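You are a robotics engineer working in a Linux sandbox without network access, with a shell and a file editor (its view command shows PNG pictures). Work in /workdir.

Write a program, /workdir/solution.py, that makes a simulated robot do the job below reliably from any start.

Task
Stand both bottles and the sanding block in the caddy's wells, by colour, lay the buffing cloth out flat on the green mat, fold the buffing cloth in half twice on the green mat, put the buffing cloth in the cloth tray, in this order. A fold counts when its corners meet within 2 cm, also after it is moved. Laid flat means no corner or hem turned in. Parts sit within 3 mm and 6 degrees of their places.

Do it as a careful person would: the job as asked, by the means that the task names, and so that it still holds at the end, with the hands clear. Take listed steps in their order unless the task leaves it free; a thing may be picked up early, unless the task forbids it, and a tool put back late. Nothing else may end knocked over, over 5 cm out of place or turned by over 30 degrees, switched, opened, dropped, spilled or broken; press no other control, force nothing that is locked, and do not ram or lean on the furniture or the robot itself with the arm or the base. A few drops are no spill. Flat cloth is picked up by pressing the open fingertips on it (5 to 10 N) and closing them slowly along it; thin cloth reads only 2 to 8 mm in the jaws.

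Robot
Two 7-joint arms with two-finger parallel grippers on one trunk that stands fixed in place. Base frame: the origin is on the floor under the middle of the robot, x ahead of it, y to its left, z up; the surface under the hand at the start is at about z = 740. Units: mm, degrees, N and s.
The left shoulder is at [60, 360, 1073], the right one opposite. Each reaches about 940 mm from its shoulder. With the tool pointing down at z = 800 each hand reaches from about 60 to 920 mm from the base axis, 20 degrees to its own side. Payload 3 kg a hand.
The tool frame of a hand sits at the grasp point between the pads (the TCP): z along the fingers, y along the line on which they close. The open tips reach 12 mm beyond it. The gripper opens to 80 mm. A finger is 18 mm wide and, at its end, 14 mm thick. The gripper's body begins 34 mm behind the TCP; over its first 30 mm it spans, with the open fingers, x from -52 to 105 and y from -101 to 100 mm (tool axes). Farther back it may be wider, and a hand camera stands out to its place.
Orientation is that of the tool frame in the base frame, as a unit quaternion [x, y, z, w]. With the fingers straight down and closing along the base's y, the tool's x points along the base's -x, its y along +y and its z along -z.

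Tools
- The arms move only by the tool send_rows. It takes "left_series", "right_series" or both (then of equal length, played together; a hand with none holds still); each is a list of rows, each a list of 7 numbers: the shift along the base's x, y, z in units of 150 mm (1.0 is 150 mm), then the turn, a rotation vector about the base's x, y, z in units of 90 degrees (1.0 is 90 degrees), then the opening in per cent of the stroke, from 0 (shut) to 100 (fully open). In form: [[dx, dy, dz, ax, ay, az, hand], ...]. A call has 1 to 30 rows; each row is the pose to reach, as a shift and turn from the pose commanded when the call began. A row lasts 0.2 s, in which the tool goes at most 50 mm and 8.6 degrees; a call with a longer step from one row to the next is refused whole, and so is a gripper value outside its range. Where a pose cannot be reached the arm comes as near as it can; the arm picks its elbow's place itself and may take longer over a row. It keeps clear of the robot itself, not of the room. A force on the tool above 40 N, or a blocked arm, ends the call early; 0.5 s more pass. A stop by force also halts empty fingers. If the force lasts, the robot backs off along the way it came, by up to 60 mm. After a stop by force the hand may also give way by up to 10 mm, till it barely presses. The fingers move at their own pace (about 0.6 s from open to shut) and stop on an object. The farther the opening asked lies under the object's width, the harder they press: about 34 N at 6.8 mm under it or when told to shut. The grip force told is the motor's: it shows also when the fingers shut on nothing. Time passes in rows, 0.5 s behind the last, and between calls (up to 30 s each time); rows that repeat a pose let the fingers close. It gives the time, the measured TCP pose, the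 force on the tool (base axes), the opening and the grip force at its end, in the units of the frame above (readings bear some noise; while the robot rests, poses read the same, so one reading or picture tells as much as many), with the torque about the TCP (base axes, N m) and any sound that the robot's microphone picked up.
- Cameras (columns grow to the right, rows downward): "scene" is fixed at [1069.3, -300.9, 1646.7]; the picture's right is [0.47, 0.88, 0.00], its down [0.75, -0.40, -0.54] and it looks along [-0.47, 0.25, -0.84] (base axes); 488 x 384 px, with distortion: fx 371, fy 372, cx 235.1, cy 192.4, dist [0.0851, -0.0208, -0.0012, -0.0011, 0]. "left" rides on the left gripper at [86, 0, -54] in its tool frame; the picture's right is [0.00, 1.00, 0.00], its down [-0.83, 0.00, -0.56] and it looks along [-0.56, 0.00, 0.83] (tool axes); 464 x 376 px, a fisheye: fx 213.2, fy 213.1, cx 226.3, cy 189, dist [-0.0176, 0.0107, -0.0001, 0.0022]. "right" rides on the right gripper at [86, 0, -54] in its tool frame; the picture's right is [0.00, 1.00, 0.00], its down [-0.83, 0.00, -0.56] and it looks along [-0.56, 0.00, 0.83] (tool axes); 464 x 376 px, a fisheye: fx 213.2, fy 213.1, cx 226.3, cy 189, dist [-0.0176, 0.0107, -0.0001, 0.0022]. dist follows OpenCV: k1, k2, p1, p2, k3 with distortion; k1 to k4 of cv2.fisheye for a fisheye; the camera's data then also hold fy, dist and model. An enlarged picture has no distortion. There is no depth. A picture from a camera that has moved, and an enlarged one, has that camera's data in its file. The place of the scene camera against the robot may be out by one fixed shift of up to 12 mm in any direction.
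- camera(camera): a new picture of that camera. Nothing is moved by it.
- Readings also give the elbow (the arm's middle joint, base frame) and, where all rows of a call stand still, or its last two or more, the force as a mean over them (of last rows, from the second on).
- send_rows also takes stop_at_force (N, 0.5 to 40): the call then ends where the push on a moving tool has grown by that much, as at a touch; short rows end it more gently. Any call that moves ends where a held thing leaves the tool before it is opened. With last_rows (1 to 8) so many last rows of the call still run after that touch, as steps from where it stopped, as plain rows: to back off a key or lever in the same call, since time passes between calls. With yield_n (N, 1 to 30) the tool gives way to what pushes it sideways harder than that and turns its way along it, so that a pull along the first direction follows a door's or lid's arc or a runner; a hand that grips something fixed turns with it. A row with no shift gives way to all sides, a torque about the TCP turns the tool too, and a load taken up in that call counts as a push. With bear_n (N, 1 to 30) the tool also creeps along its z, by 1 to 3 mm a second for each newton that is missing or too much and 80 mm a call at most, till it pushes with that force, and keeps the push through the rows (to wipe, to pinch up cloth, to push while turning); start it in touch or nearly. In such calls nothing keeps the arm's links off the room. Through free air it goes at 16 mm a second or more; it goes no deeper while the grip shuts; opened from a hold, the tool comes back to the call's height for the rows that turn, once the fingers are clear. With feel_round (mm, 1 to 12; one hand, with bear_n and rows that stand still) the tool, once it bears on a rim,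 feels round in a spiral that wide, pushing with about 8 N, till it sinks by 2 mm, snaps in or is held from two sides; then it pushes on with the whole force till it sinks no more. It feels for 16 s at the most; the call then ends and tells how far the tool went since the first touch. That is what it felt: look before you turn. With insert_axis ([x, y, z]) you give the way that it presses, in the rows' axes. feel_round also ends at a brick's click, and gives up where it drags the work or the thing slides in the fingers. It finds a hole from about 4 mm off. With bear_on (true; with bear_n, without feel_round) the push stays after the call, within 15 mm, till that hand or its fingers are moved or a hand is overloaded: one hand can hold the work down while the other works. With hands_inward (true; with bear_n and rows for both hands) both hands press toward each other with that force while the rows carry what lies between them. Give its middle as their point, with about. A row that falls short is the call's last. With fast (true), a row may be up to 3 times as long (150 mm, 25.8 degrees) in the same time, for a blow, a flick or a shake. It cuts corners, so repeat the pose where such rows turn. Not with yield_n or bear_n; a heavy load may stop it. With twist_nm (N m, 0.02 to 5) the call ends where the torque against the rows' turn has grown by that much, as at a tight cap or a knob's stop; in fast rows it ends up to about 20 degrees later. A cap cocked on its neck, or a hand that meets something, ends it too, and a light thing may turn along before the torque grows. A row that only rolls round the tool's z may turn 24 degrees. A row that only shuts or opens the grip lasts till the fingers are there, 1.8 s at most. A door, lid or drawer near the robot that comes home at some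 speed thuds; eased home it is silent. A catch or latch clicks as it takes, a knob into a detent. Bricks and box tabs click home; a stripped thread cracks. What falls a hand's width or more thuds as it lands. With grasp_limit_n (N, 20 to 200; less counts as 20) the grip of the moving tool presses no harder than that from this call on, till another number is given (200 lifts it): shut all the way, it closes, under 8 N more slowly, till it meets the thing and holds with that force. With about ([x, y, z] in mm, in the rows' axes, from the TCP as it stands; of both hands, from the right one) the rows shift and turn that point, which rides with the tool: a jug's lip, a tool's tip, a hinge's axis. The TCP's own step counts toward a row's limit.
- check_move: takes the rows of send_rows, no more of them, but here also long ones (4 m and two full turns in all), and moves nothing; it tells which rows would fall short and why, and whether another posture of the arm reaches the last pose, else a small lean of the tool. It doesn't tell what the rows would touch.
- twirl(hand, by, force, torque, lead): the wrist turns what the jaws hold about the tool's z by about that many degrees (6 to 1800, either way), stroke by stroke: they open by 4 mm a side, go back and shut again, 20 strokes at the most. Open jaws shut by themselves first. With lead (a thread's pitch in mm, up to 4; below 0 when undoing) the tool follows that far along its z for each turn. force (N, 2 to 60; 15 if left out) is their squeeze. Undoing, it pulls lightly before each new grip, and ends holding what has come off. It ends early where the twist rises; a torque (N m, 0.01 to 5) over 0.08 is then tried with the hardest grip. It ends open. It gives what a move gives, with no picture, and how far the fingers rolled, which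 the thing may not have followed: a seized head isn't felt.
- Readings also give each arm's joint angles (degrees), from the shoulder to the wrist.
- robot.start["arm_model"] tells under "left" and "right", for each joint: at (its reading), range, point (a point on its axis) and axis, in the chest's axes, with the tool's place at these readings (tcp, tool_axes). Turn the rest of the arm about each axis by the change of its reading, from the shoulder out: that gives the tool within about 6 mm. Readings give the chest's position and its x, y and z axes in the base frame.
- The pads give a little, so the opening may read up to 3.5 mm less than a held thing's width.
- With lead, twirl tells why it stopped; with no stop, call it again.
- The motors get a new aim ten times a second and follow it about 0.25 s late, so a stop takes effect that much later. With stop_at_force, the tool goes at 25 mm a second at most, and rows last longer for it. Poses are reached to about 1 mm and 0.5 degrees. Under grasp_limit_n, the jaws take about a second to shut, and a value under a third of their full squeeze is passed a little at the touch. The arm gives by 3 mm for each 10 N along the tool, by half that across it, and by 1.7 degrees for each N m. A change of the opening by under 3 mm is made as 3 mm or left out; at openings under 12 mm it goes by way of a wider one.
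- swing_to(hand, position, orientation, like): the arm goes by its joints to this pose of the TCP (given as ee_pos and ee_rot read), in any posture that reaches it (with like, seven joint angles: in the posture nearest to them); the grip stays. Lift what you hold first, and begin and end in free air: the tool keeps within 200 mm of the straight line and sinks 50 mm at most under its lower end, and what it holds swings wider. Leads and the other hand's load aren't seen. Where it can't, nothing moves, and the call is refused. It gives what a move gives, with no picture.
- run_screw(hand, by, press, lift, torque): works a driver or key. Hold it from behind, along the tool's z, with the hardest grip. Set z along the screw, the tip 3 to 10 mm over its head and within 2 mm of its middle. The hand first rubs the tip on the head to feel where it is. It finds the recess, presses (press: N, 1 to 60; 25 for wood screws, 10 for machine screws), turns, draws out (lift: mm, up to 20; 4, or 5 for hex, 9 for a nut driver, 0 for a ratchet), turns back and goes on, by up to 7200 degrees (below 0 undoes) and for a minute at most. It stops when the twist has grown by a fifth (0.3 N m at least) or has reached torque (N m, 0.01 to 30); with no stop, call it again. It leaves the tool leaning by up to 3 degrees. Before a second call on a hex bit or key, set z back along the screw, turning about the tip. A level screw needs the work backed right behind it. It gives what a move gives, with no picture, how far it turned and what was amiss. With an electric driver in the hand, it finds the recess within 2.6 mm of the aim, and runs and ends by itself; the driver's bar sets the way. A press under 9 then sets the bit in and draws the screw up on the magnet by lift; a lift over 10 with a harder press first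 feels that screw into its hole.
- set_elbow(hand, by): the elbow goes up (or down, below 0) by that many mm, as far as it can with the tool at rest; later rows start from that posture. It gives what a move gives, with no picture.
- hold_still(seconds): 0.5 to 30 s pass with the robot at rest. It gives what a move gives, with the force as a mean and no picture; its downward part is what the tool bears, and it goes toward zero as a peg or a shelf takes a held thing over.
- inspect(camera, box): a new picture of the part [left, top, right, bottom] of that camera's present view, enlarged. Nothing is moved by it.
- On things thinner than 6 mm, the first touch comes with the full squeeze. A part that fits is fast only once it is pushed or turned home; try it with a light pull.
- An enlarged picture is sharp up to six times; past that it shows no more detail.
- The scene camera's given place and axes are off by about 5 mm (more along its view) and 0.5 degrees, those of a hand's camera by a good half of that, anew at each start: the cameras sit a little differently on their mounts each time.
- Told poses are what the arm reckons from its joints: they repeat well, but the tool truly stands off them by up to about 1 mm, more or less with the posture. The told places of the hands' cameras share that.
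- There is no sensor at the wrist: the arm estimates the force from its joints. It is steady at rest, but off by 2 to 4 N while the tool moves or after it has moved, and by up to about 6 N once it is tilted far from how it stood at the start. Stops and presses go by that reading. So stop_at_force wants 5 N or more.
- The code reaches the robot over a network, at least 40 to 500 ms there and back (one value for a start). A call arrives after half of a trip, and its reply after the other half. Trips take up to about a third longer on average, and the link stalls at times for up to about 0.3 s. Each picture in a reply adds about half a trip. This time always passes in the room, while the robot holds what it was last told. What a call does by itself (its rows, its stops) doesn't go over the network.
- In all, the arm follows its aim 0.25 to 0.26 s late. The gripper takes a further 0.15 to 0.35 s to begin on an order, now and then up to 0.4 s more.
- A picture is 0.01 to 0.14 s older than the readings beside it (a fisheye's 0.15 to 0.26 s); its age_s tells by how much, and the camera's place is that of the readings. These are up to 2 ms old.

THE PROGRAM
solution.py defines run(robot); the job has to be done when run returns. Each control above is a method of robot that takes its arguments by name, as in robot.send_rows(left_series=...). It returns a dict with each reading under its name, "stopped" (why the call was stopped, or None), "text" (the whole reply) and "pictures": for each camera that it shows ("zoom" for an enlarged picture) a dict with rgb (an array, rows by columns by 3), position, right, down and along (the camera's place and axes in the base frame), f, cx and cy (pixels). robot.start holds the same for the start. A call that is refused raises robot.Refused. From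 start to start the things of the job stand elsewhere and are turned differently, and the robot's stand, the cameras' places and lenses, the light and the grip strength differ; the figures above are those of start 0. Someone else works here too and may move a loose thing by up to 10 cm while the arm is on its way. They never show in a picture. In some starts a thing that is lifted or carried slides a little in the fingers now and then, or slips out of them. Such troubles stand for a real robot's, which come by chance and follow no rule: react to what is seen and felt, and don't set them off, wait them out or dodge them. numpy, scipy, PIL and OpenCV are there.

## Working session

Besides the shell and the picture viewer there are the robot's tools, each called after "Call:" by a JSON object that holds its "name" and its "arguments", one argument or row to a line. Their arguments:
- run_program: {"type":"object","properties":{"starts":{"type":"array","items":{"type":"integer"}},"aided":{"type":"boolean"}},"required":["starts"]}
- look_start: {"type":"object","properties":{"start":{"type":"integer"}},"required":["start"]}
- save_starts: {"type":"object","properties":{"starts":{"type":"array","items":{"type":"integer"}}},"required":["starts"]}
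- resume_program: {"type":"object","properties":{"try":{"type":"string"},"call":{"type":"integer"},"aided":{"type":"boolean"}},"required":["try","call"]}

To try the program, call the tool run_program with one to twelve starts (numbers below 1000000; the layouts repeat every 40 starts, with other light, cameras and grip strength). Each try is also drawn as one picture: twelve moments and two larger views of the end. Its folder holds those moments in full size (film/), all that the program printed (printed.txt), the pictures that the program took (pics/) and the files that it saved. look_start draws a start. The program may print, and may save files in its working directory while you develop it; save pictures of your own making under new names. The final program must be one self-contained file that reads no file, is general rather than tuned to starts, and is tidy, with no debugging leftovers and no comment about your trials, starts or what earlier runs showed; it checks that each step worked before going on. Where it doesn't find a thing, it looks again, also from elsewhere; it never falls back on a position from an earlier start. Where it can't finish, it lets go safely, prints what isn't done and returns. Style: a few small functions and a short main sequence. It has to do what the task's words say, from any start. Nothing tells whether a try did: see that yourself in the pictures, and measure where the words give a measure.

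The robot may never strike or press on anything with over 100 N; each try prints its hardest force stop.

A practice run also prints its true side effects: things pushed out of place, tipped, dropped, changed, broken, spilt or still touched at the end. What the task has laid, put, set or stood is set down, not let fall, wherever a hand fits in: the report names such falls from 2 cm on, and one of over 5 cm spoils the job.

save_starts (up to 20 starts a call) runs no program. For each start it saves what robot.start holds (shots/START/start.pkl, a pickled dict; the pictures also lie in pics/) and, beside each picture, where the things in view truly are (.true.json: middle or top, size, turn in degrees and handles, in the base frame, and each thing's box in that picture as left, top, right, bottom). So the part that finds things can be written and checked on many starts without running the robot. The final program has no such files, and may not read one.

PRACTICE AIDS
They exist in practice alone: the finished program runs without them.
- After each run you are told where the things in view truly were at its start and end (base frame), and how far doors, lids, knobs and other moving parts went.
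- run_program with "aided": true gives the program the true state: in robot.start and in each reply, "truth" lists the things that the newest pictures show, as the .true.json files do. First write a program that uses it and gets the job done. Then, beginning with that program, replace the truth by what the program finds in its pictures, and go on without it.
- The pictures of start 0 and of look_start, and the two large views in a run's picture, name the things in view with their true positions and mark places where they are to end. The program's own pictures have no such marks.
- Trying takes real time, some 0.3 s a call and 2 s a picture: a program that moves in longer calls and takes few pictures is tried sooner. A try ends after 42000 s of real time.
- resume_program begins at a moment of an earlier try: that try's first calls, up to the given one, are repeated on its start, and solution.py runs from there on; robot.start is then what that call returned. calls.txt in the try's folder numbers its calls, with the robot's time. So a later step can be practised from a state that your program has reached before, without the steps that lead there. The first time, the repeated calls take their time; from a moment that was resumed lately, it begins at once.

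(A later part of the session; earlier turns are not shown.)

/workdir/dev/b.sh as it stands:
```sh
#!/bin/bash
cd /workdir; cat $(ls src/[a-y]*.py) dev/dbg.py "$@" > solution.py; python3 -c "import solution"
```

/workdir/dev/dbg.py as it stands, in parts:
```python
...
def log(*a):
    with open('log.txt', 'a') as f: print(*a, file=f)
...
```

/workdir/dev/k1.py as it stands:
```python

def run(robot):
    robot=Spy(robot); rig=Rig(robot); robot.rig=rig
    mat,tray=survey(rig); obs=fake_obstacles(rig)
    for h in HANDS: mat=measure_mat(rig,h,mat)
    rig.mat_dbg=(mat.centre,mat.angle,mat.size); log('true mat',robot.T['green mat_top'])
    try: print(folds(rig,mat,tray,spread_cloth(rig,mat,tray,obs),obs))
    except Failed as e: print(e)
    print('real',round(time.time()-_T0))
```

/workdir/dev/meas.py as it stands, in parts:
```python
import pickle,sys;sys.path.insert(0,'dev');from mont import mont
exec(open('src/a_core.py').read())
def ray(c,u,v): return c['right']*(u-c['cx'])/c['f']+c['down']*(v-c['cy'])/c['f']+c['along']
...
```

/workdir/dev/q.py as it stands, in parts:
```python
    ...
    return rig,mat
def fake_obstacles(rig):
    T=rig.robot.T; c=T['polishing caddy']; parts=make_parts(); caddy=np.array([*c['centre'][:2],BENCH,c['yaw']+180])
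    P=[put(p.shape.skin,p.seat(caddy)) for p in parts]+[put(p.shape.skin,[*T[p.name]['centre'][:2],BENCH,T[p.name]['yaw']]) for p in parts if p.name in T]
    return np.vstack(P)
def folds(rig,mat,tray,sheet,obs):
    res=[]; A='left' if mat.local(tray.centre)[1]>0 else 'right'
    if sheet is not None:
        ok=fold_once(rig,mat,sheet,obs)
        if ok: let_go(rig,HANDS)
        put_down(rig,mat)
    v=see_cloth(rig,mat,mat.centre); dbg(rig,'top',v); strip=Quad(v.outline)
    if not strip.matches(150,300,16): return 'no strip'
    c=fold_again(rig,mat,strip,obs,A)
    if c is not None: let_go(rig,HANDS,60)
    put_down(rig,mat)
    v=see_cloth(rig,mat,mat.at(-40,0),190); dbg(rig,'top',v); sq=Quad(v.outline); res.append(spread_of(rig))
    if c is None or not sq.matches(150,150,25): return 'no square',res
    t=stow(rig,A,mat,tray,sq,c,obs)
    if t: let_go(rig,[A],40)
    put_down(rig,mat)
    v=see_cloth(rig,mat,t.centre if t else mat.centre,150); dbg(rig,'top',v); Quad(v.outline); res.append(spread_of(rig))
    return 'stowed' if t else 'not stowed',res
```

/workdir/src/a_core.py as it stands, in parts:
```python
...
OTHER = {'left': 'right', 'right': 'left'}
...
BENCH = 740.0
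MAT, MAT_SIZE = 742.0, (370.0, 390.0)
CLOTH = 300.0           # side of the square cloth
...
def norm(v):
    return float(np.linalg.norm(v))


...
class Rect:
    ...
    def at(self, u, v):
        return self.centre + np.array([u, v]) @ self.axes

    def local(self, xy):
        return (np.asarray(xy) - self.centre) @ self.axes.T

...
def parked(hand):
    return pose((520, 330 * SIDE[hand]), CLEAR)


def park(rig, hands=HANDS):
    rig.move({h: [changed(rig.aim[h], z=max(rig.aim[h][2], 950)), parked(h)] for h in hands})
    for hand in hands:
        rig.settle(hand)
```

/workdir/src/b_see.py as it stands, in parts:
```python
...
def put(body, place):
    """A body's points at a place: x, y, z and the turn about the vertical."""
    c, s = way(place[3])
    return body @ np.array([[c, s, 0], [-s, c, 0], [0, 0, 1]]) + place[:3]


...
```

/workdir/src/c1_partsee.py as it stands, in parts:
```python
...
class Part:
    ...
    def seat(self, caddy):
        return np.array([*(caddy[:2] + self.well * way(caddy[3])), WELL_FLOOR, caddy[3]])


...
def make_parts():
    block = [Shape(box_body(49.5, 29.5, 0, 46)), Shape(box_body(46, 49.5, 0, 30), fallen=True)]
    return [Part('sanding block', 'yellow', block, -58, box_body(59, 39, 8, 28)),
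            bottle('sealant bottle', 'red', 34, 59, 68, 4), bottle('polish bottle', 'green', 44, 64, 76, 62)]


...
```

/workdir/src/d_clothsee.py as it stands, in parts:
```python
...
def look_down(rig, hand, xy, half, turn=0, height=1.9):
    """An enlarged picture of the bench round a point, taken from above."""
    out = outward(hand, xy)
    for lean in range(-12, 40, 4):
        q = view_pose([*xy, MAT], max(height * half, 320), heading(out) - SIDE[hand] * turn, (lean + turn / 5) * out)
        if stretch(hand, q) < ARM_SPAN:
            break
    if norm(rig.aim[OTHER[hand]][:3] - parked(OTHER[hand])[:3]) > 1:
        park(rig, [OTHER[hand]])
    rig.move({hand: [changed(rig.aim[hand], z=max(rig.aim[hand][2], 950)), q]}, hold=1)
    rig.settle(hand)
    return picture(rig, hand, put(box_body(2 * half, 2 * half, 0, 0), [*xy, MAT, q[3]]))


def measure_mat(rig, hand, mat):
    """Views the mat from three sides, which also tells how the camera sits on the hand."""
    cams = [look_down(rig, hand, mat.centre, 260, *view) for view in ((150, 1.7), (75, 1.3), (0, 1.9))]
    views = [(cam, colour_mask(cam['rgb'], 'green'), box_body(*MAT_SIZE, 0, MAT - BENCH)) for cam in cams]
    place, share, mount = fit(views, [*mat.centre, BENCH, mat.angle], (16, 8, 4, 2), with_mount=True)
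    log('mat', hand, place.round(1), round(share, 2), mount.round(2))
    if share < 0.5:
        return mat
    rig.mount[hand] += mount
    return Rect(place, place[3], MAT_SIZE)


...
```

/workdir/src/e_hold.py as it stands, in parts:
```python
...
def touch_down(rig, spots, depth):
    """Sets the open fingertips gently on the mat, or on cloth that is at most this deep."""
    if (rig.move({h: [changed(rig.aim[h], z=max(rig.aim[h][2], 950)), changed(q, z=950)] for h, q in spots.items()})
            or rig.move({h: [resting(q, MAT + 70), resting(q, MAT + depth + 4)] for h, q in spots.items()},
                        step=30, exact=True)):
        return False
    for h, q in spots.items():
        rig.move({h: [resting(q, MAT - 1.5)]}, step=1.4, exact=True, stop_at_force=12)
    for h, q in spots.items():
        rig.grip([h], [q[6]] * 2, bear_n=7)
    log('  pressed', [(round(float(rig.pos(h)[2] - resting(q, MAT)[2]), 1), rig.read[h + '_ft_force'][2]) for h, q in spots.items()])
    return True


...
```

Call:
{"name": "run_program", "arguments": {
  "starts": [0,1,3,4],
  "aided": true
}}

```text
start 0: the program ran to its end; ended at 127 s after 75 calls; force stops 0; side effects: none; picture: runs/068_start0/film.png
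truly, at the start (base frame, mm): polish bottle middle [852.0, -316.0, 790.0], turned -155.0 degrees; sealant bottle middle [525.0, -319.0, 786.0], turned 58.0 degrees; sanding block middle [676.0, -437.0, 763.0], turned -91.0 degrees; buffing cloth middle [568.0, 45.0, 763.0], its own corners [[608.0, -19.0, 743.0], [663.0, 52.0, 767.0], [519.0, 28.0, 743.0], [504.0, -41.0, 753.0]], 22% lying open; green mat top [609.0, -15.0, 742.0], turned 90.0 degrees; cloth tray top [691.0, 353.0, 744.0], turned 73.0 degrees; polishing caddy middle [680.0, -285.0, 754.0], turned -180.0 degrees; red plug middle [583.0, -530.0, 746.0], turned 90.0 degrees; right lamp cluster middle [485.0, -601.0, 804.0], turned 90.0 degrees; red plug middle [583.0, -580.0, 746.0], turned 90.0 degrees; red test lead middle [702.0, -555.0, 742.0]; cloth tray middle [691.0, 353.0, 752.0], turned 73.0 degrees; blue plug middle [583.0, -630.0, 746.0], turned 90.0 degrees; blue plug middle [583.0, -680.0, 746.0], turned 90.0 degrees
truly, at the end (base frame, mm): polish bottle middle [852.0, -316.0, 790.0], turned -155.0 degrees; sealant bottle middle [525.0, -319.0, 786.0], turned 58.0 degrees; sanding block middle [676.0, -437.0, 763.0], turned -91.0 degrees; buffing cloth middle [568.0, 45.0, 763.0], its own corners [[608.0, -19.0, 743.0], [663.0, 52.0, 767.0], [519.0, 28.0, 743.0], [504.0, -41.0, 753.0]], 22% lying open; green mat top [609.0, -15.0, 742.0], turned 90.0 degrees; cloth tray top [691.0, 353.0, 744.0], turned 73.0 degrees; cloth tray middle [691.0, 353.0, 752.0], turned 73.0 degrees
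the cloth does not lie flat
real 92

start 1: the program crashed; ended at 4 s after 3 calls; force stops 0; side effects: none; picture: runs/068_start1/film.png
truly, at the start (base frame, mm): polish bottle middle [469.0, 362.0, 790.0], turned 165.0 degrees; sealant bottle middle [713.0, 391.0, 786.0], turned 54.0 degrees; sanding block middle [623.0, 385.0, 763.0], turned 14.0 degrees; buffing cloth middle [671.0, 64.0, 763.0], its own corners [[608.0, 93.0, 746.0], [598.0, 2.0, 760.0], [724.0, 95.0, 743.0], [688.0, 166.0, 743.0]], 23% lying open; green mat top [676.0, 40.0, 742.0], turned -90.0 degrees; cloth tray top [654.0, -304.0, 744.0], turned -99.0 degrees; blue test lead middle [590.0, 681.0, 742.0]; cloth tray middle [654.0, -304.0, 752.0], turned -99.0 degrees; red test lead middle [590.0, 581.0, 742.0]
truly, at the end (base frame, mm): polish bottle middle [469.0, 362.0, 790.0], turned 165.0 degrees; sealant bottle middle [713.0, 391.0, 786.0], turned 54.0 degrees; sanding block middle [623.0, 385.0, 763.0], turned 14.0 degrees; buffing cloth middle [671.0, 64.0, 763.0], its own corners [[608.0, 93.0, 746.0], [598.0, 2.0, 760.0], [724.0, 95.0, 743.0], [688.0, 166.0, 743.0]], 23% lying open; green mat top [676.0, 40.0, 742.0], turned -90.0 degrees; cloth tray top [654.0, -304.0, 744.0], turned -99.0 degrees
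Traceback (most recent call last):
  File "solution.py", line 1520, in run
    mat,tray=survey(rig); obs=fake_obstacles(rig)
                              ~~~~~~~~~~~~~~^^^^^
  File "solution.py", line 1496, in fake_obstacles
    T=rig.robot.T; c=T['polishing caddy']; parts=make_parts(); caddy=np.array([*c['centre'][:2],BENCH,c['yaw']+180])
                     ~^^^^^^^^^^^^^^^^^^^
KeyError: 'polishing caddy'

start 3: the program crashed; ended at 5 s after 3 calls; force stops 0; side effects: none; picture: runs/068_start3/film.png
truly, at the start (base frame, mm): polish bottle middle [803.0, -377.0, 790.0], turned 156.0 degrees; sealant bottle middle [525.0, -371.0, 786.0], turned -92.0 degrees; sanding block middle [627.0, -382.0, 763.0], turned -106.0 degrees; buffing cloth middle [662.0, -13.0, 762.0], its own corners [[716.0, -37.0, 743.0], [752.0, 25.0, 758.0], [599.0, -42.0, 743.0], [603.0, -103.0, 747.0]], 23% lying open; green mat top [650.0, -18.0, 742.0], turned 93.0 degrees; cloth tray top [747.0, 351.0, 744.0], turned 92.0 degrees; wiring chart middle [407.0, -824.0, 930.0], turned 93.0 degrees; right lamp cluster middle [559.0, -609.0, 804.0], turned 93.0 degrees; breakout box middle [562.0, -815.0, 786.0], turned 93.0 degrees; cloth tray middle [747.0, 351.0, 752.0], turned 92.0 degrees
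truly, at the end (base frame, mm): polish bottle middle [803.0, -377.0, 790.0], turned 156.0 degrees; sealant bottle middle [525.0, -371.0, 786.0], turned -92.0 degrees; sanding block middle [627.0, -382.0, 763.0], turned -106.0 degrees; buffing cloth middle [662.0, -13.0, 762.0], its own corners [[716.0, -37.0, 743.0], [752.0, 25.0, 758.0], [599.0, -42.0, 743.0], [603.0, -103.0, 747.0]], 23% lying open; green mat top [650.0, -18.0, 742.0], turned 93.0 degrees; cloth tray top [747.0, 351.0, 744.0], turned 92.0 degrees
Traceback (most recent call last):
  File "solution.py", line 1520, in run
    mat,tray=survey(rig); obs=fake_obstacles(rig)
                              ~~~~~~~~~~~~~~^^^^^
  File "solution.py", line 1496, in fake_obstacles
    T=rig.robot.T; c=T['polishing caddy']; parts=make_parts(); caddy=np.array([*c['centre'][:2],BENCH,c['yaw']+180])
                     ~^^^^^^^^^^^^^^^^^^^
KeyError: 'polishing caddy'

start 4: the program ran to its end; ended at 192 s after 76 calls; force stops 0; side effects: none; picture: runs/068_start4/film.png
truly, at the start (base frame, mm): polish bottle middle [500.0, 271.0, 790.0], turned -180.0 degrees; sealant bottle middle [717.0, 332.0, 786.0], turned 171.0 degrees; sanding block middle [834.0, 325.0, 763.0], turned 152.0 degrees; buffing cloth middle [665.0, 28.0, 765.0], its own corners [[630.0, 94.0, 743.0], [582.0, 19.0, 763.0], [744.0, 19.0, 743.0], [751.0, 83.0, 754.0]], 23% lying open; green mat top [695.0, -17.0, 742.0], turned -94.0 degrees; cloth tray top [596.0, -376.0, 744.0], turned -103.0 degrees; polishing caddy middle [645.0, 258.0, 754.0], turned -4.0 degrees; cloth tray middle [596.0, -376.0, 752.0], turned -103.0 degrees; red test lead middle [644.0, 529.0, 742.0]; red plug middle [760.0, 495.0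, 746.0], turned -94.0 degrees
truly, at the end (base frame, mm): polish bottle middle [500.0, 271.0, 790.0], turned -180.0 degrees; sealant bottle middle [717.0, 332.0, 786.0], turned 171.0 degrees; sanding block middle [834.0, 325.0, 763.0], turned 152.0 degrees; buffing cloth middle [665.0, 28.0, 765.0], its own corners [[630.0, 94.0, 743.0], [582.0, 19.0, 763.0], [744.0, 19.0, 743.0], [751.0, 83.0, 754.0]], 23% lying open; green mat top [695.0, -17.0, 742.0], turned -94.0 degrees; cloth tray top [596.0, -376.0, 744.0], turned -103.0 degrees; polishing caddy middle [645.0, 258.0, 754.0], turned -4.0 degrees
the cloth does not lie flat
real 130
```

```bash
cd /workdir; for s in 0 4; do head -14 runs/068_start$s/log.txt | cut -c1-260; done
```

```text
mat left [ 6.084e+02 -1.570e+01  7.400e+02  4.000e-01] 0.73 [-1.980e+00  1.470e+00  1.102e+01 -4.000e-02 -2.700e-01  1.000e-02]
settle left [37.6, -21.2, -28.9, 120.5, -10.3, 78.3, 12.2] -> [3.6, -18.1, 0.1, 120.5, 0.1, 77.7, 3.8] 1.8 None
mat right [ 6.094e+02 -1.610e+01  7.400e+02  6.000e-01] 0.81 [-0.36  0.04 15.24  0.18 -0.25  0.03]
true mat {'name': 'green mat', 'top': [609.0, -15.0, 742.0], 'size': [390.0, 370.0], 'yaw': 90.0}
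d01_top t 35.9 call 19 [80.0, 80.0] [[608, -19, 743], [663, 52, 767], [519, 28, 743], [504, -41, 753]] 0.22
  quad [[464, 20], [565, -68], [668, 47], [528, 139]] [143. 150.] 37.9 44.2
  -> trail_by_tip 354 [[622.8, 6.9, 754.0, -115.5, -0.0, -0.0, 50.0], [-0.9, 0.4]]
  call 20 left hand out of reach, approached as far as the arm can: row 10 (row 10: the arm would meet the other arm; short by 7.0 mm and 2.0 degrees)
  call 21 left hand out of reach, approached as far as the arm can: row 1 (row 1: the arm would meet the other arm; short by 25.0 mm and 7.0 degrees)
settle left [15.9, 3.9, 7.1, 116.9, -0.6, 59.2, -44.5] -> [4.2, -18.0, -0.4, 120.4, -0.1, 77.8, 4.1] 1.9 None
d02_top t 43.5 call 24 [50.0, 80.0] [[608, -19, 743], [663, 52, 767], [519, 28, 743], [504, -41, 753]] 0.22
  quad [[463, 21], [564, -67], [668, 47], [528, 139]] [143. 150.] 37.1 43.7
  -> trail_by_tip 357 [[622.7, 7.8, 754.0, -115.3, -0.0, -0.0, 50.0], [-0.9, 0.4]]
  call 25 left hand out of reach, approached as far as the arm can: row 10 (row 10: the arm would meet the other arm; short by 7.0 mm and 2.0 degrees)
mat left [694.4 -18.2 740.   -4.2] 0.73 [-6.72  0.94 11.12  0.11 -0.52  0.06]
settle left [31.6, -19.8, -23.7, 120.3, -8.3, 78.2, 11.0] -> [3.8, -18.2, 0.0, 120.6, -0.2, 77.5, 3.9] 2.4 None
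mat right [694.4 -16.8 740.   -4.4] 0.73 [-2.3  -1.54  4.12  0.11 -0.19 -0.01]
true mat {'name': 'green mat', 'top': [695.0, -17.0, 742.0], 'size': [390.0, 370.0], 'yaw': -94.0}
d01_top t 37.0 call 19 [79.9, 79.9] [[630, 94, 743], [582, 19, 763], [744, 19, 743], [751, 83, 754]] 0.23
  quad [[590, -13], [746, -54], [775, 62], [609, 119]] [126. 168.] 29.4 24.0
  -> trail_by_tip 364 [[755.6, -3.6, 756.4, -104.0, -4.8, -19.4, 50.0], [-1.0, 0.2]]
  call 20 left hand out of reach, approached as far as the arm can: row 14 (row 14: the arm would meet the other arm; short by 10.0 mm and 2.0 degrees)
  call 21 left hand out of reach, approached as far as the arm can: row 1 (row 1: the arm would meet the other arm; short by 25.0 mm and 6.0 degrees)
settle left [-25.6, 73.7, 85.0, 77.1, -59.1, 79.1, -38.6] -> [3.4, -18.1, 0.2, 120.5, 0.3, 77.7, 3.7] 3.5 None
settle right [40.8, 31.3, -18.1, 68.3, 9.2, 85.9, -4.7] -> [28.1, 30.2, 0.5, 68.5, -0.2, 85.4, 0.0] 1.4 None
d02_top t 51.2 call 25 [50.0, 79.9] [[630, 94, 743], [582, 19, 763], [744, 19, 743], [751, 83, 754]] 0.23
  quad [[590, -13], [745, -53], [776, 62], [609, 119]] [126. 168.] 30.6 24.2
  -> trail_by_tip 367 [[755.5, -3.2, 756.4, -104.0, -4.8, -19.4, 50.0], [-1.0, 0.2]]
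```

```bash
cd /workdir; python3 - <<'E'
s=open('src/a_core.py').read()
s=s.replace("(370.0, 390.0)","(380.0, 400.0)")
s+='''

def make_way(rig, hand):
    """Parks the other hand, unless it is parked."""
    if norm(rig.aim[OTHER[hand]][:3] - parked(OTHER[hand])[:3]) > 1:
        park(rig, [OTHER[hand]])
'''
open('src/a_core.py','w').write(s)
s=open('src/d_clothsee.py').read()
s=s.replace("""    if norm(rig.aim[OTHER[hand]][:3] - parked(OTHER[hand])[:3]) > 1:
        park(rig, [OTHER[hand]])
""","    make_way(rig, hand)\n").replace("place.round(1), round(share, 2), mount.round(2))","place.round(1).tolist(), round(share, 2), mount.round(2).tolist())")
open('src/d_clothsee.py','w').write(s)
s=open('src/e_hold.py').read()
s=s.replace('''is at most this deep."""
''','''is at most this deep."""
    for h in spots:
        make_way(rig, h)
''')
open('src/e_hold.py','w').write(s)
s=open('dev/q.py').read()
a=s.index('def fake_obstacles'); b=s.index('def folds')
s=s[:a]+'''def fake_obstacles(rig,mat,tray):
    T=rig.robot.T; parts=make_parts(); sd=-np.sign(mat.local(tray.centre)[1]); caddy=np.array([*mat.at(-70*sd,270*sd),BENCH,mat.angle+90+90*sd])
    P=[put(p.shape.skin,p.seat(caddy)) for p in parts]+[put(p.shape.skin,[*T[p.name]['centre'][:2],BENCH,T[p.name]['yaw']]) for p in parts if p.name in T]
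    return np.vstack(P)
'''+s[b:]
open('dev/q.py','w').write(s)
E
sed -i 's/fake_obstacles(rig)/fake_obstacles(rig,mat,tray)/' dev/k1.py; dev/b.sh dev/q.py dev/k1.py
cat > dev/l.sh <<'E'
#!/bin/bash
# log digest of a run number
cd /workdir; for d in runs/$1_start${2:-*}; do echo "== $d"; grep -Ev "^settle|true mat|${X:-pressed|scooped}|as was asked|left the tool" $d/log.txt | cut -c1-${W:-150}; done
E
chmod +x dev/l.sh
```

```text
(no output)
```

Call:
{"name": "run_program", "arguments": {
  "starts": [0,1,3,4],
  "aided": true
}}

```text
start 0: the program ran to its end; ended at 375 s after 157 calls; force stops 2, the hardest at 69 N; side effects: none; picture: runs/069_start0/film.png
truly, at the start (base frame, mm): polish bottle middle [852.0, -316.0, 790.0], turned -155.0 degrees; sealant bottle middle [525.0, -319.0, 786.0], turned 58.0 degrees; sanding block middle [676.0, -437.0, 763.0], turned -91.0 degrees; buffing cloth middle [568.0, 45.0, 763.0], its own corners [[608.0, -19.0, 743.0], [663.0, 52.0, 767.0], [519.0, 28.0, 743.0], [504.0, -41.0, 753.0]], 22% lying open; green mat top [609.0, -15.0, 742.0], turned 90.0 degrees; cloth tray top [691.0, 353.0, 744.0], turned 73.0 degrees; polishing caddy middle [680.0, -285.0, 754.0], turned -180.0 degrees; red plug middle [583.0, -530.0, 746.0], turned 90.0 degrees; right lamp cluster middle [485.0, -601.0, 804.0], turned 90.0 degrees; red plug middle [583.0, -580.0, 746.0], turned 90.0 degrees; red test lead middle [702.0, -555.0, 742.0]; cloth tray middle [691.0, 353.0, 752.0], turned 73.0 degrees; blue plug middle [583.0, -630.0, 746.0], turned 90.0 degrees; blue plug middle [583.0, -680.0, 746.0], turned 90.0 degrees
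truly, at the end (base frame, mm): polish bottle middle [852.0, -316.0, 790.0], turned -155.0 degrees; sealant bottle middle [525.0, -319.0, 786.0], turned 58.0 degrees; sanding block middle [676.0, -437.0, 763.0], turned -91.0 degrees; buffing cloth middle [681.0, 327.0, 759.0], its own corners [[763.0, 404.0, 755.0], [649.0, 336.0, 748.0], [767.0, 383.0, 766.0], [761.0, 401.0, 756.0]], 26% lying open; green mat top [609.0, -15.0, 742.0], turned 90.0 degrees; cloth tray top [691.0, 353.0, 744.0], turned 73.0 degrees; cloth tray middle [691.0, 353.0, 752.0], turned 73.0 degrees
('stowed', [(31, 33), (133, 133)])
real 717

start 1: the program ran to its end; ended at 374 s after 148 calls; force stops 0; side effects: none; picture: runs/069_start1/film.png
truly, at the start (base frame, mm): polish bottle middle [469.0, 362.0, 790.0], turned 165.0 degrees; sealant bottle middle [713.0, 391.0, 786.0], turned 54.0 degrees; sanding block middle [623.0, 385.0, 763.0], turned 14.0 degrees; buffing cloth middle [671.0, 64.0, 763.0], its own corners [[608.0, 93.0, 746.0], [598.0, 2.0, 760.0], [724.0, 95.0, 743.0], [688.0, 166.0, 743.0]], 23% lying open; green mat top [676.0, 40.0, 742.0], turned -90.0 degrees; cloth tray top [654.0, -304.0, 744.0], turned -99.0 degrees; blue test lead middle [590.0, 681.0, 742.0]; cloth tray middle [654.0, -304.0, 752.0], turned -99.0 degrees; red test lead middle [590.0, 581.0, 742.0]
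truly, at the end (base frame, mm): polish bottle middle [469.0, 362.0, 790.0], turned 165.0 degrees; sealant bottle middle [713.0, 391.0, 786.0], turned 54.0 degrees; sanding block middle [623.0, 385.0, 763.0], turned 14.0 degrees; buffing cloth middle [637.0, 56.0, 750.0], its own corners [[812.0, 171.0, 752.0], [587.0, 41.0, 755.0], [545.0, -119.0, 746.0], [646.0, -5.0, 754.0]], 40% lying open; green mat top [676.0, 40.0, 742.0], turned -90.0 degrees; cloth tray top [654.0, -304.0, 744.0], turned -99.0 degrees; polishing caddy middle [608.0, 310.0, 754.0], turned 0.0 degrees; red plug middle [708.0, 554.0, 746.0], turned -90.0 degrees
the cloth does not lie flat
real 748

start 3: the program ran to its end; ended at 397 s after 152 calls; force stops 1, the hardest at 172 N; side effects: none; picture: runs/069_start3/film.png
truly, at the start (base frame, mm): polish bottle middle [803.0, -377.0, 790.0], turned 156.0 degrees; sealant bottle middle [525.0, -371.0, 786.0], turned -92.0 degrees; sanding block middle [627.0, -382.0, 763.0], turned -106.0 degrees; buffing cloth middle [662.0, -13.0, 762.0], its own corners [[716.0, -37.0, 743.0], [752.0, 25.0, 758.0], [599.0, -42.0, 743.0], [603.0, -103.0, 747.0]], 23% lying open; green mat top [650.0, -18.0, 742.0], turned 93.0 degrees; cloth tray top [747.0, 351.0, 744.0], turned 92.0 degrees; wiring chart middle [407.0, -824.0, 930.0], turned 93.0 degrees; right lamp cluster middle [559.0, -609.0, 804.0], turned 93.0 degrees; breakout box middle [562.0, -815.0, 786.0], turned 93.0 degrees; cloth tray middle [747.0, 351.0, 752.0], turned 92.0 degrees
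truly, at the end (base frame, mm): polish bottle middle [803.0, -377.0, 790.0], turned 156.0 degrees; sealant bottle middle [525.0, -371.0, 786.0], turned -92.0 degrees; sanding block middle [627.0, -382.0, 763.0], turned -106.0 degrees; buffing cloth middle [677.0, -33.0, 751.0], its own corners [[680.0, -28.0, 745.0], [575.0, 122.0, 754.0], [604.0, -45.0, 743.0], [803.0, -168.0, 757.0]], 57% lying open; green mat top [650.0, -18.0, 742.0], turned 93.0 degrees; cloth tray top [747.0, 351.0, 744.0], turned 92.0 degrees; polishing caddy middle [736.0, -283.0, 754.0], turned -177.0 degrees; red plug middle [653.0, -534.0, 746.0], turned 93.0 degrees
the cloth does not lie flat
real 795

start 4: the program ran to its end; ended at 396 s after 152 calls; force stops 1, the hardest at 40 N; side effects: none; picture: runs/069_start4/film.png
truly, at the start (base frame, mm): polish bottle middle [500.0, 271.0, 790.0], turned -180.0 degrees; sealant bottle middle [717.0, 332.0, 786.0], turned 171.0 degrees; sanding block middle [834.0, 325.0, 763.0], turned 152.0 degrees; buffing cloth middle [665.0, 28.0, 765.0], its own corners [[630.0, 94.0, 743.0], [582.0, 19.0, 763.0], [744.0, 19.0, 743.0], [751.0, 83.0, 754.0]], 23% lying open; green mat top [695.0, -17.0, 742.0], turned -94.0 degrees; cloth tray top [596.0, -376.0, 744.0], turned -103.0 degrees; polishing caddy middle [645.0, 258.0, 754.0], turned -4.0 degrees; cloth tray middle [596.0, -376.0, 752.0], turned -103.0 degrees; red test lead middle [644.0, 529.0, 742.0]; red plug middle [760.0, 495.0, 746.0], turned -94.0 degrees
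truly, at the end (base frame, mm): polish bottle middle [500.0, 271.0, 790.0], turned -180.0 degrees; sealant bottle middle [717.0, 332.0, 786.0], turned 171.0 degrees; sanding block middle [834.0, 325.0, 763.0], turned 152.0 degrees; buffing cloth middle [725.0, -57.0, 757.0], its own corners [[723.0, -158.0, 756.0], [739.0, -114.0, 743.0], [661.0, 58.0, 747.0], [614.0, -18.0, 743.0]], 26% lying open; green mat top [695.0, -17.0, 742.0], turned -94.0 degrees; cloth tray top [596.0, -376.0, 744.0], turned -103.0 degrees; cloth tray middle [596.0, -376.0, 752.0], turned -103.0 degrees; polishing caddy middle [645.0, 258.0, 754.0], turned -4.0 degrees
the cloth does not lie flat
real 813
```

```bash
cd /workdir && wc -l src/*.py dev/*.py && cat src/a_core.py
```

```text
   274 src/a_core.py
   187 src/b_see.py
   212 src/c1_partsee.py
   204 src/c2_parts.py
   151 src/d_clothsee.py
   125 src/e_hold.py
   121 src/f_spread.py
   151 src/g_fold.py
   116 dev/base.py
    23 dev/col.py
    71 dev/dbg.py
    23 dev/e1.py
     7 dev/e10.py
    27 dev/e2.py
    19 dev/e3.py
    32 dev/e4.py
     9 dev/e5.py
    13 dev/e6.py
    19 dev/e7.py
    15 dev/e8.py
     8 dev/e9.py
     8 dev/f1.py
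    23 dev/f2.py
    37 dev/f3.py
    34 dev/f4.py
    34 dev/f5.py
    33 dev/f6.py
    25 dev/f7.py
    32 dev/f8.py
    18 dev/f9.py
    22 dev/g1.py
    22 dev/g2.py
    27 dev/g3.py
    16 dev/g4.py
    22 dev/g5.py
    23 dev/g6.py
    18 dev/g7.py
    20 dev/g8.py
    28 dev/h1.py
    12 dev/h2.py
    16 dev/h3.py
    22 dev/h4.py
     7 dev/h5.py
    15 dev/h6.py
    15 dev/h7.py
    20 dev/h8.py
    24 dev/h9.py
    24 dev/i1.py
    24 dev/i2.py
    17 dev/j1.py
    13 dev/j2.py
    13 dev/j3.py
    19 dev/j4.py
    16 dev/j5.py
    19 dev/j6.py
    17 dev/j7.py
    16 dev/j8.py
     9 dev/k1.py
    21 dev/meas.py
    18 dev/mont.py
    32 dev/p2.py
    19 dev/p3.py
    31 dev/p4.py
    27 dev/q.py
    27 dev/t1.py
    27 dev/t2.py
     8 dev/t3.py
     7 dev/t4.py
     9 dev/t5.py
    10 dev/t6.py
     9 dev/t7.py
    15 dev/tab.py
    13 dev/tab2.py
     3 dev/vp.py
    27 dev/vt.py
  2870 total
import itertools

import cv2
import numpy as np
from scipy import ndimage, optimize
from scipy.spatial.transform import Rotation as Rot

HANDS = ('left', 'right')
SIDE = {'left': 1, 'right': -1}
OTHER = {'left': 'right', 'right': 'left'}
SHOULDER = {h: np.array([60.0, 360.0 * SIDE[h], 1073.0]) for h in HANDS}
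UPPER_ARM, FOREARM = 327.0, 393.0
ARM_SPAN = 703.0        # shoulder to wrist, a little short of the stretched arm
TIP = 12.0              # fingertips beyond the TCP
BENCH = 740.0
MAT, MAT_SIZE = 742.0, (380.0, 400.0)
CLOTH = 300.0           # side of the square cloth
TRAY_SIZE, TRAY_FLOOR, TRAY_RIM = 210.0, 744.0, 765.0
CLEAR = 1190.0          # TCP height above everything on the bench
LENS = np.array([86.0, 0.0, -54.0])     # hand camera in the tool frame


class Failed(Exception):
    """A step could not be done."""


# ---------------------------------------------------------------- geometry

def norm(v):
    return float(np.linalg.norm(v))


def unit(v):
    return np.asarray(v, float) / (norm(v) + 1e-9)


def wrap(angle, period=360):
    return (angle + period / 2) % period - period / 2


def heading(v):
    return float(np.degrees(np.arctan2(v[1], v[0])))


def way(angle):
    return np.array([np.cos(np.radians(angle)), np.sin(np.radians(angle))])


def left_of(v):
    return np.array([-v[1], v[0]])


class Rect:
    """A rectangle on the bench; its axis u points away from the robot, v to the left."""

    def __init__(self, centre, angle, size):
        quarter = round(angle / 90)
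        self.centre, self.angle = np.asarray(centre[:2], float), angle - 90 * quarter
        self.size = np.array(size[::-1] if quarter % 2 else size, float)
        self.axes = np.array([way(self.angle), way(self.angle + 90)])

    def at(self, u, v):
        return self.centre + np.array([u, v]) @ self.axes

    def local(self, xy):
        return (np.asarray(xy) - self.centre) @ self.axes.T

    def inset(self, xy):
        """How far inside the border points lie."""
        return (self.size / 2 - np.abs(self.local(xy))).min(-1)


def pose(xy, z, yaw=0.0, lean=(0, 0), gap=80.0):
    """A hand's pose: place, turn about the vertical, the way the fingers lean (degrees), opening."""
    return np.array([xy[0], xy[1], z, yaw, lean[0], lean[1], gap], float)


def changed(q, xy=None, z=None, yaw=None, lean=None, gap=None):
    q = q.copy()
    for where, value in ((slice(0, 2), xy), (2, z), (3, yaw), (slice(4, 6), lean), (6, gap)):
        if value is not None:
            q[where] = value
    return q


def tool_rot(q):
    return (Rot.from_rotvec([q[5], -q[4], 0], degrees=True) * Rot.from_euler('z', q[3], degrees=True)
            * Rot.from_quat([0, 1, 0, 0]))


def finger_way(q):
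    tilt = np.radians(np.hypot(q[4], q[5]))
    return np.array([*unit(q[4:6]) * np.sin(tilt), -np.cos(tilt)])


def outward(hand, xy):
    return unit(np.asarray(xy[:2]) - SHOULDER[hand][:2])


def nearer_hand(xy):
    return 'left' if xy[1] > 0 else 'right'


def stretch(hand, q):
    """Distance from the shoulder to the wrist that a pose needs."""
    axis = finger_way(q)
    v = q[:3] - 207 * axis - SHOULDER[hand]
    along = v @ axis
    return float(np.hypot(along, norm(v - along * axis) - 88))


def wrist_bend(hand, q):
    """Angle between the forearm and the fingers; near zero the wrist would have to spin round."""
    lean = q[4:6] @ outward(hand, q)
    wrist = [norm(q[:2] - SHOULDER[hand][:2]), q[2] - SHOULDER[hand][2]] + 207 * way(90 + lean) - 88 * way(lean)
    cosine = (norm(wrist) ** 2 + FOREARM ** 2 - UPPER_ARM ** 2) / (2 * norm(wrist) * FOREARM)
    return 78 + heading(wrist) - np.degrees(np.arccos(min(cosine, 1))) - lean


def leaned_out(hand, q, span=ARM_SPAN):
    """The pose with the fingers leaning outward as far as the arm's length calls for."""
    best = q
    for extra in range(1, 60):
        if stretch(hand, best) <= span:
            break
        trial = changed(q, lean=q[4:6] + extra * outward(hand, q))
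        if stretch(hand, trial) > stretch(hand, best):
            break
        best = trial
    return best


def easy_yaw(hand, xy):
    """The yaw at which the last joint is in the middle of its range."""
    return heading(outward(hand, xy)) - 45 * SIDE[hand]


def yaw_for(hand, xy, yaw, period=360):
    return easy_yaw(hand, xy) + wrap(yaw - easy_yaw(hand, xy), period)


def clearance(q, points):
    """How near the fingers, the gripper's body, its camera and the wrist come to any of the points,
    and all but the fingers to the bench."""
    axes = tool_rot(q).as_matrix()
    local = (points - q[:3]) @ axes
    local[:, 1] = np.abs(local[:, 1])
    pad = q[6] / 2
    boxes = np.array([[(-9, pad, -12), (9, pad + 15, TIP)], [(-12, pad, -34), (12, pad + 28, -12)],
                      [(-36, -101, -110), (36, 101, -34)], [(-52, -32, -110), (105, 32, -34)],
                      [(-60, -60, -280), (60, 60, -110)]])
    outside = np.maximum(boxes[:, None, 0] - local, local - boxes[:, None, 1])
    above = q[2] - BENCH + (boxes[2:] * axes[2]).min(1).sum(1).min()
    return float(min(above, (np.linalg.norm(np.maximum(outside, 0), axis=2) + np.minimum(outside.max(2), 0)).min()))


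def awkwardness(hand, q, obstacles):
    """A cost that is small for a roomy pose in easy reach, and over 100 for one that cannot be taken."""
    room, far = clearance(q, obstacles), stretch(hand, q)
    twist = abs(q[3] - easy_yaw(hand, q))
    return (max(0, 20 - room) + 30 * max(0, 6 - room) + 0.2 * max(0, far - ARM_SPAN + 25) + 10 * max(0, far - ARM_SPAN)
            + 0.02 * twist + 4 * max(0, twist - 140) + 2 * max(0, 18 - wrist_bend(hand, q)))


# ---------------------------------------------------------------- the arms

def row(position, rotation, q):
    """The row that takes a hand from a position and rotation to a pose."""
    return [*((q[:3] - position) / 150).tolist(), *((tool_rot(q) * rotation.inv()).as_rotvec(degrees=True) / 90).tolist(),
            float(np.clip(q[6] / 0.8, 0, 100))]


class Rig:
    """Moves the hands through absolute poses and keeps the newest readings."""

    def __init__(self, robot):
        self.robot = robot
        self.read = robot.start
        self.mount = {h: np.zeros(6) for h in HANDS}
        self.aim = {h: self.measured(h, min(self.opening(h), 80.0)) for h in HANDS}

    def pos(self, hand):
        return np.array(self.read[hand + '_ee_pos'], float)

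    def rot(self, hand):
        return Rot.from_quat(self.read[hand + '_ee_rot'])

    def opening(self, hand):
        return float(self.read[hand + '_opening'])

    def measured(self, hand, gap):
        p, axis = self.pos(hand), self.rot(hand).apply([0, 0, 1])
        q = pose(p, p[2], 0, unit(axis[:2]) * np.degrees(np.arccos(np.clip(-axis[2], -1, 1))), gap)
        roll = (tool_rot(q).inv() * self.rot(hand)).as_rotvec(degrees=True)[2]
        return changed(q, yaw=yaw_for(hand, p, -roll))

    def trace(self, ways, step, span):
        """Poses, one a row, along straight lines through each hand's waypoints."""
        now = {h: self.measured(h, self.aim[h][6]) for h in ways}
        rows = {h: [] for h in ways}
        for i in range(max(len(w) for w in ways.values())):
            goal = {h: w[min(i, len(w) - 1)] for h, w in ways.items()}
            part = np.linspace(0, 1, 41)
            fine = {h: np.array([leaned_out(h, now[h] + (goal[h] - now[h]) * t, span) if t else now[h] for t in part])
                    for h in ways}
            cost = np.full(40, 1e-4)
            for path in fine.values():
                d = np.diff(path, axis=0)
                turn = np.hypot(d[:, 3], np.hypot(d[:, 4], d[:, 5])) + 0.3 * np.hypot(d[:, 4], d[:, 5])
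                cost = np.maximum(cost, np.maximum(np.linalg.norm(d[:, :3], axis=1) / step, turn / 7.8))
            run = np.r_[0, np.cumsum(cost)]
            marks = np.linspace(0, run[-1], int(np.ceil(run[-1])) + 1)[1:]
            for h, path in fine.items():
                rows[h] += list(np.array([np.interp(marks, run, column) for column in path.T]).T)
                now[h] = path[-1]
        return rows

    def move(self, ways, step=45.0, hold=0, exact=False, **options):
        """ways: {hand: [pose, ...]}. Unless exact, far hands lean outward. Returns why it was stopped, or None."""
        rows = {h: r + [r[-1]] * hold for h, r in self.trace(ways, step, np.inf if exact else ARM_SPAN).items()}
        base = {h: (self.pos(h), self.rot(h)) for h in ways}
        self.aim.update({h: w[-1].copy() for h, w in ways.items()})
        for first in range(0, len(next(iter(rows.values()))), 30):
            series = {}
            for h in ways:
                part, (p, r) = rows[h][first:first + 30], base[h]
                series[h + '_series'] = [row(p, r, q) for q in part]
                base[h] = (part[-1][:3], tool_rot(part[-1]))
            self.read = self.robot.send_rows(**series, **options)
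            if self.read['stopped'] or any(norm(self.pos(h) - base[h][0]) > 9 for h in ways):
                return self.read['stopped'] or 'out of reach'
        return None

    def rise(self, hand, z):
        return self.move({hand: [changed(self.measured(hand, self.aim[hand][6]), z=z)]}, step=25, exact=True)

    def settle(self, hand, elbow=0):
        """In free air, swings an arm that is wound up or short of its aim into a plain posture,
        with the elbow this far inward."""
        joints, q = self.read[hand + '_joint angles'], leaned_out(hand, self.aim[hand])
        if abs(joints[2] + elbow) > 18 or abs(joints[4]) > 80 or norm(self.pos(hand) - q[:3]) > 9:
            out = heading(outward(hand, q))
            plain = [elbow - SIDE[hand] * out, joints[1], -elbow, joints[3], 0, 70, float(SIDE[hand] * (q[3] - out))]
            t = self.read['t']  # DBG
            try:
                self.read = self.robot.swing_to(hand=hand, position=q[:3].tolist(),
                                                orientation=tool_rot(q).as_quat().tolist(), like=plain)
            except self.robot.Refused:
                self.aim[hand] = self.measured(hand, q[6])
            log('settle', hand, joints, '->', self.read[hand + '_joint angles'], round(self.read['t'] - t, 1), self.read['stopped'])

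    def grip(self, hands, gaps, **options):
        """Takes the fingers through these openings, a row each, with the hands at rest."""
        rows = [[0, 0, 0, 0, 0, 0, float(g / 0.8)] for g in gaps]
        self.read = self.robot.send_rows(**{h + '_series': rows for h in hands}, **options)
        for h in hands:
            self.aim[h][6] = gaps[-1]
        return self.read['stopped']


def parked(hand):
    return pose((520, 330 * SIDE[hand]), CLEAR)


def park(rig, hands=HANDS):
    rig.move({h: [changed(rig.aim[h], z=max(rig.aim[h][2], 950)), parked(h)] for h in hands})
    for hand in hands:
        rig.settle(hand)


def make_way(rig, hand):
    """Parks the other hand, unless it is parked."""
    if norm(rig.aim[OTHER[hand]][:3] - parked(OTHER[hand])[:3]) > 1:
        park(rig, [OTHER[hand]])
```

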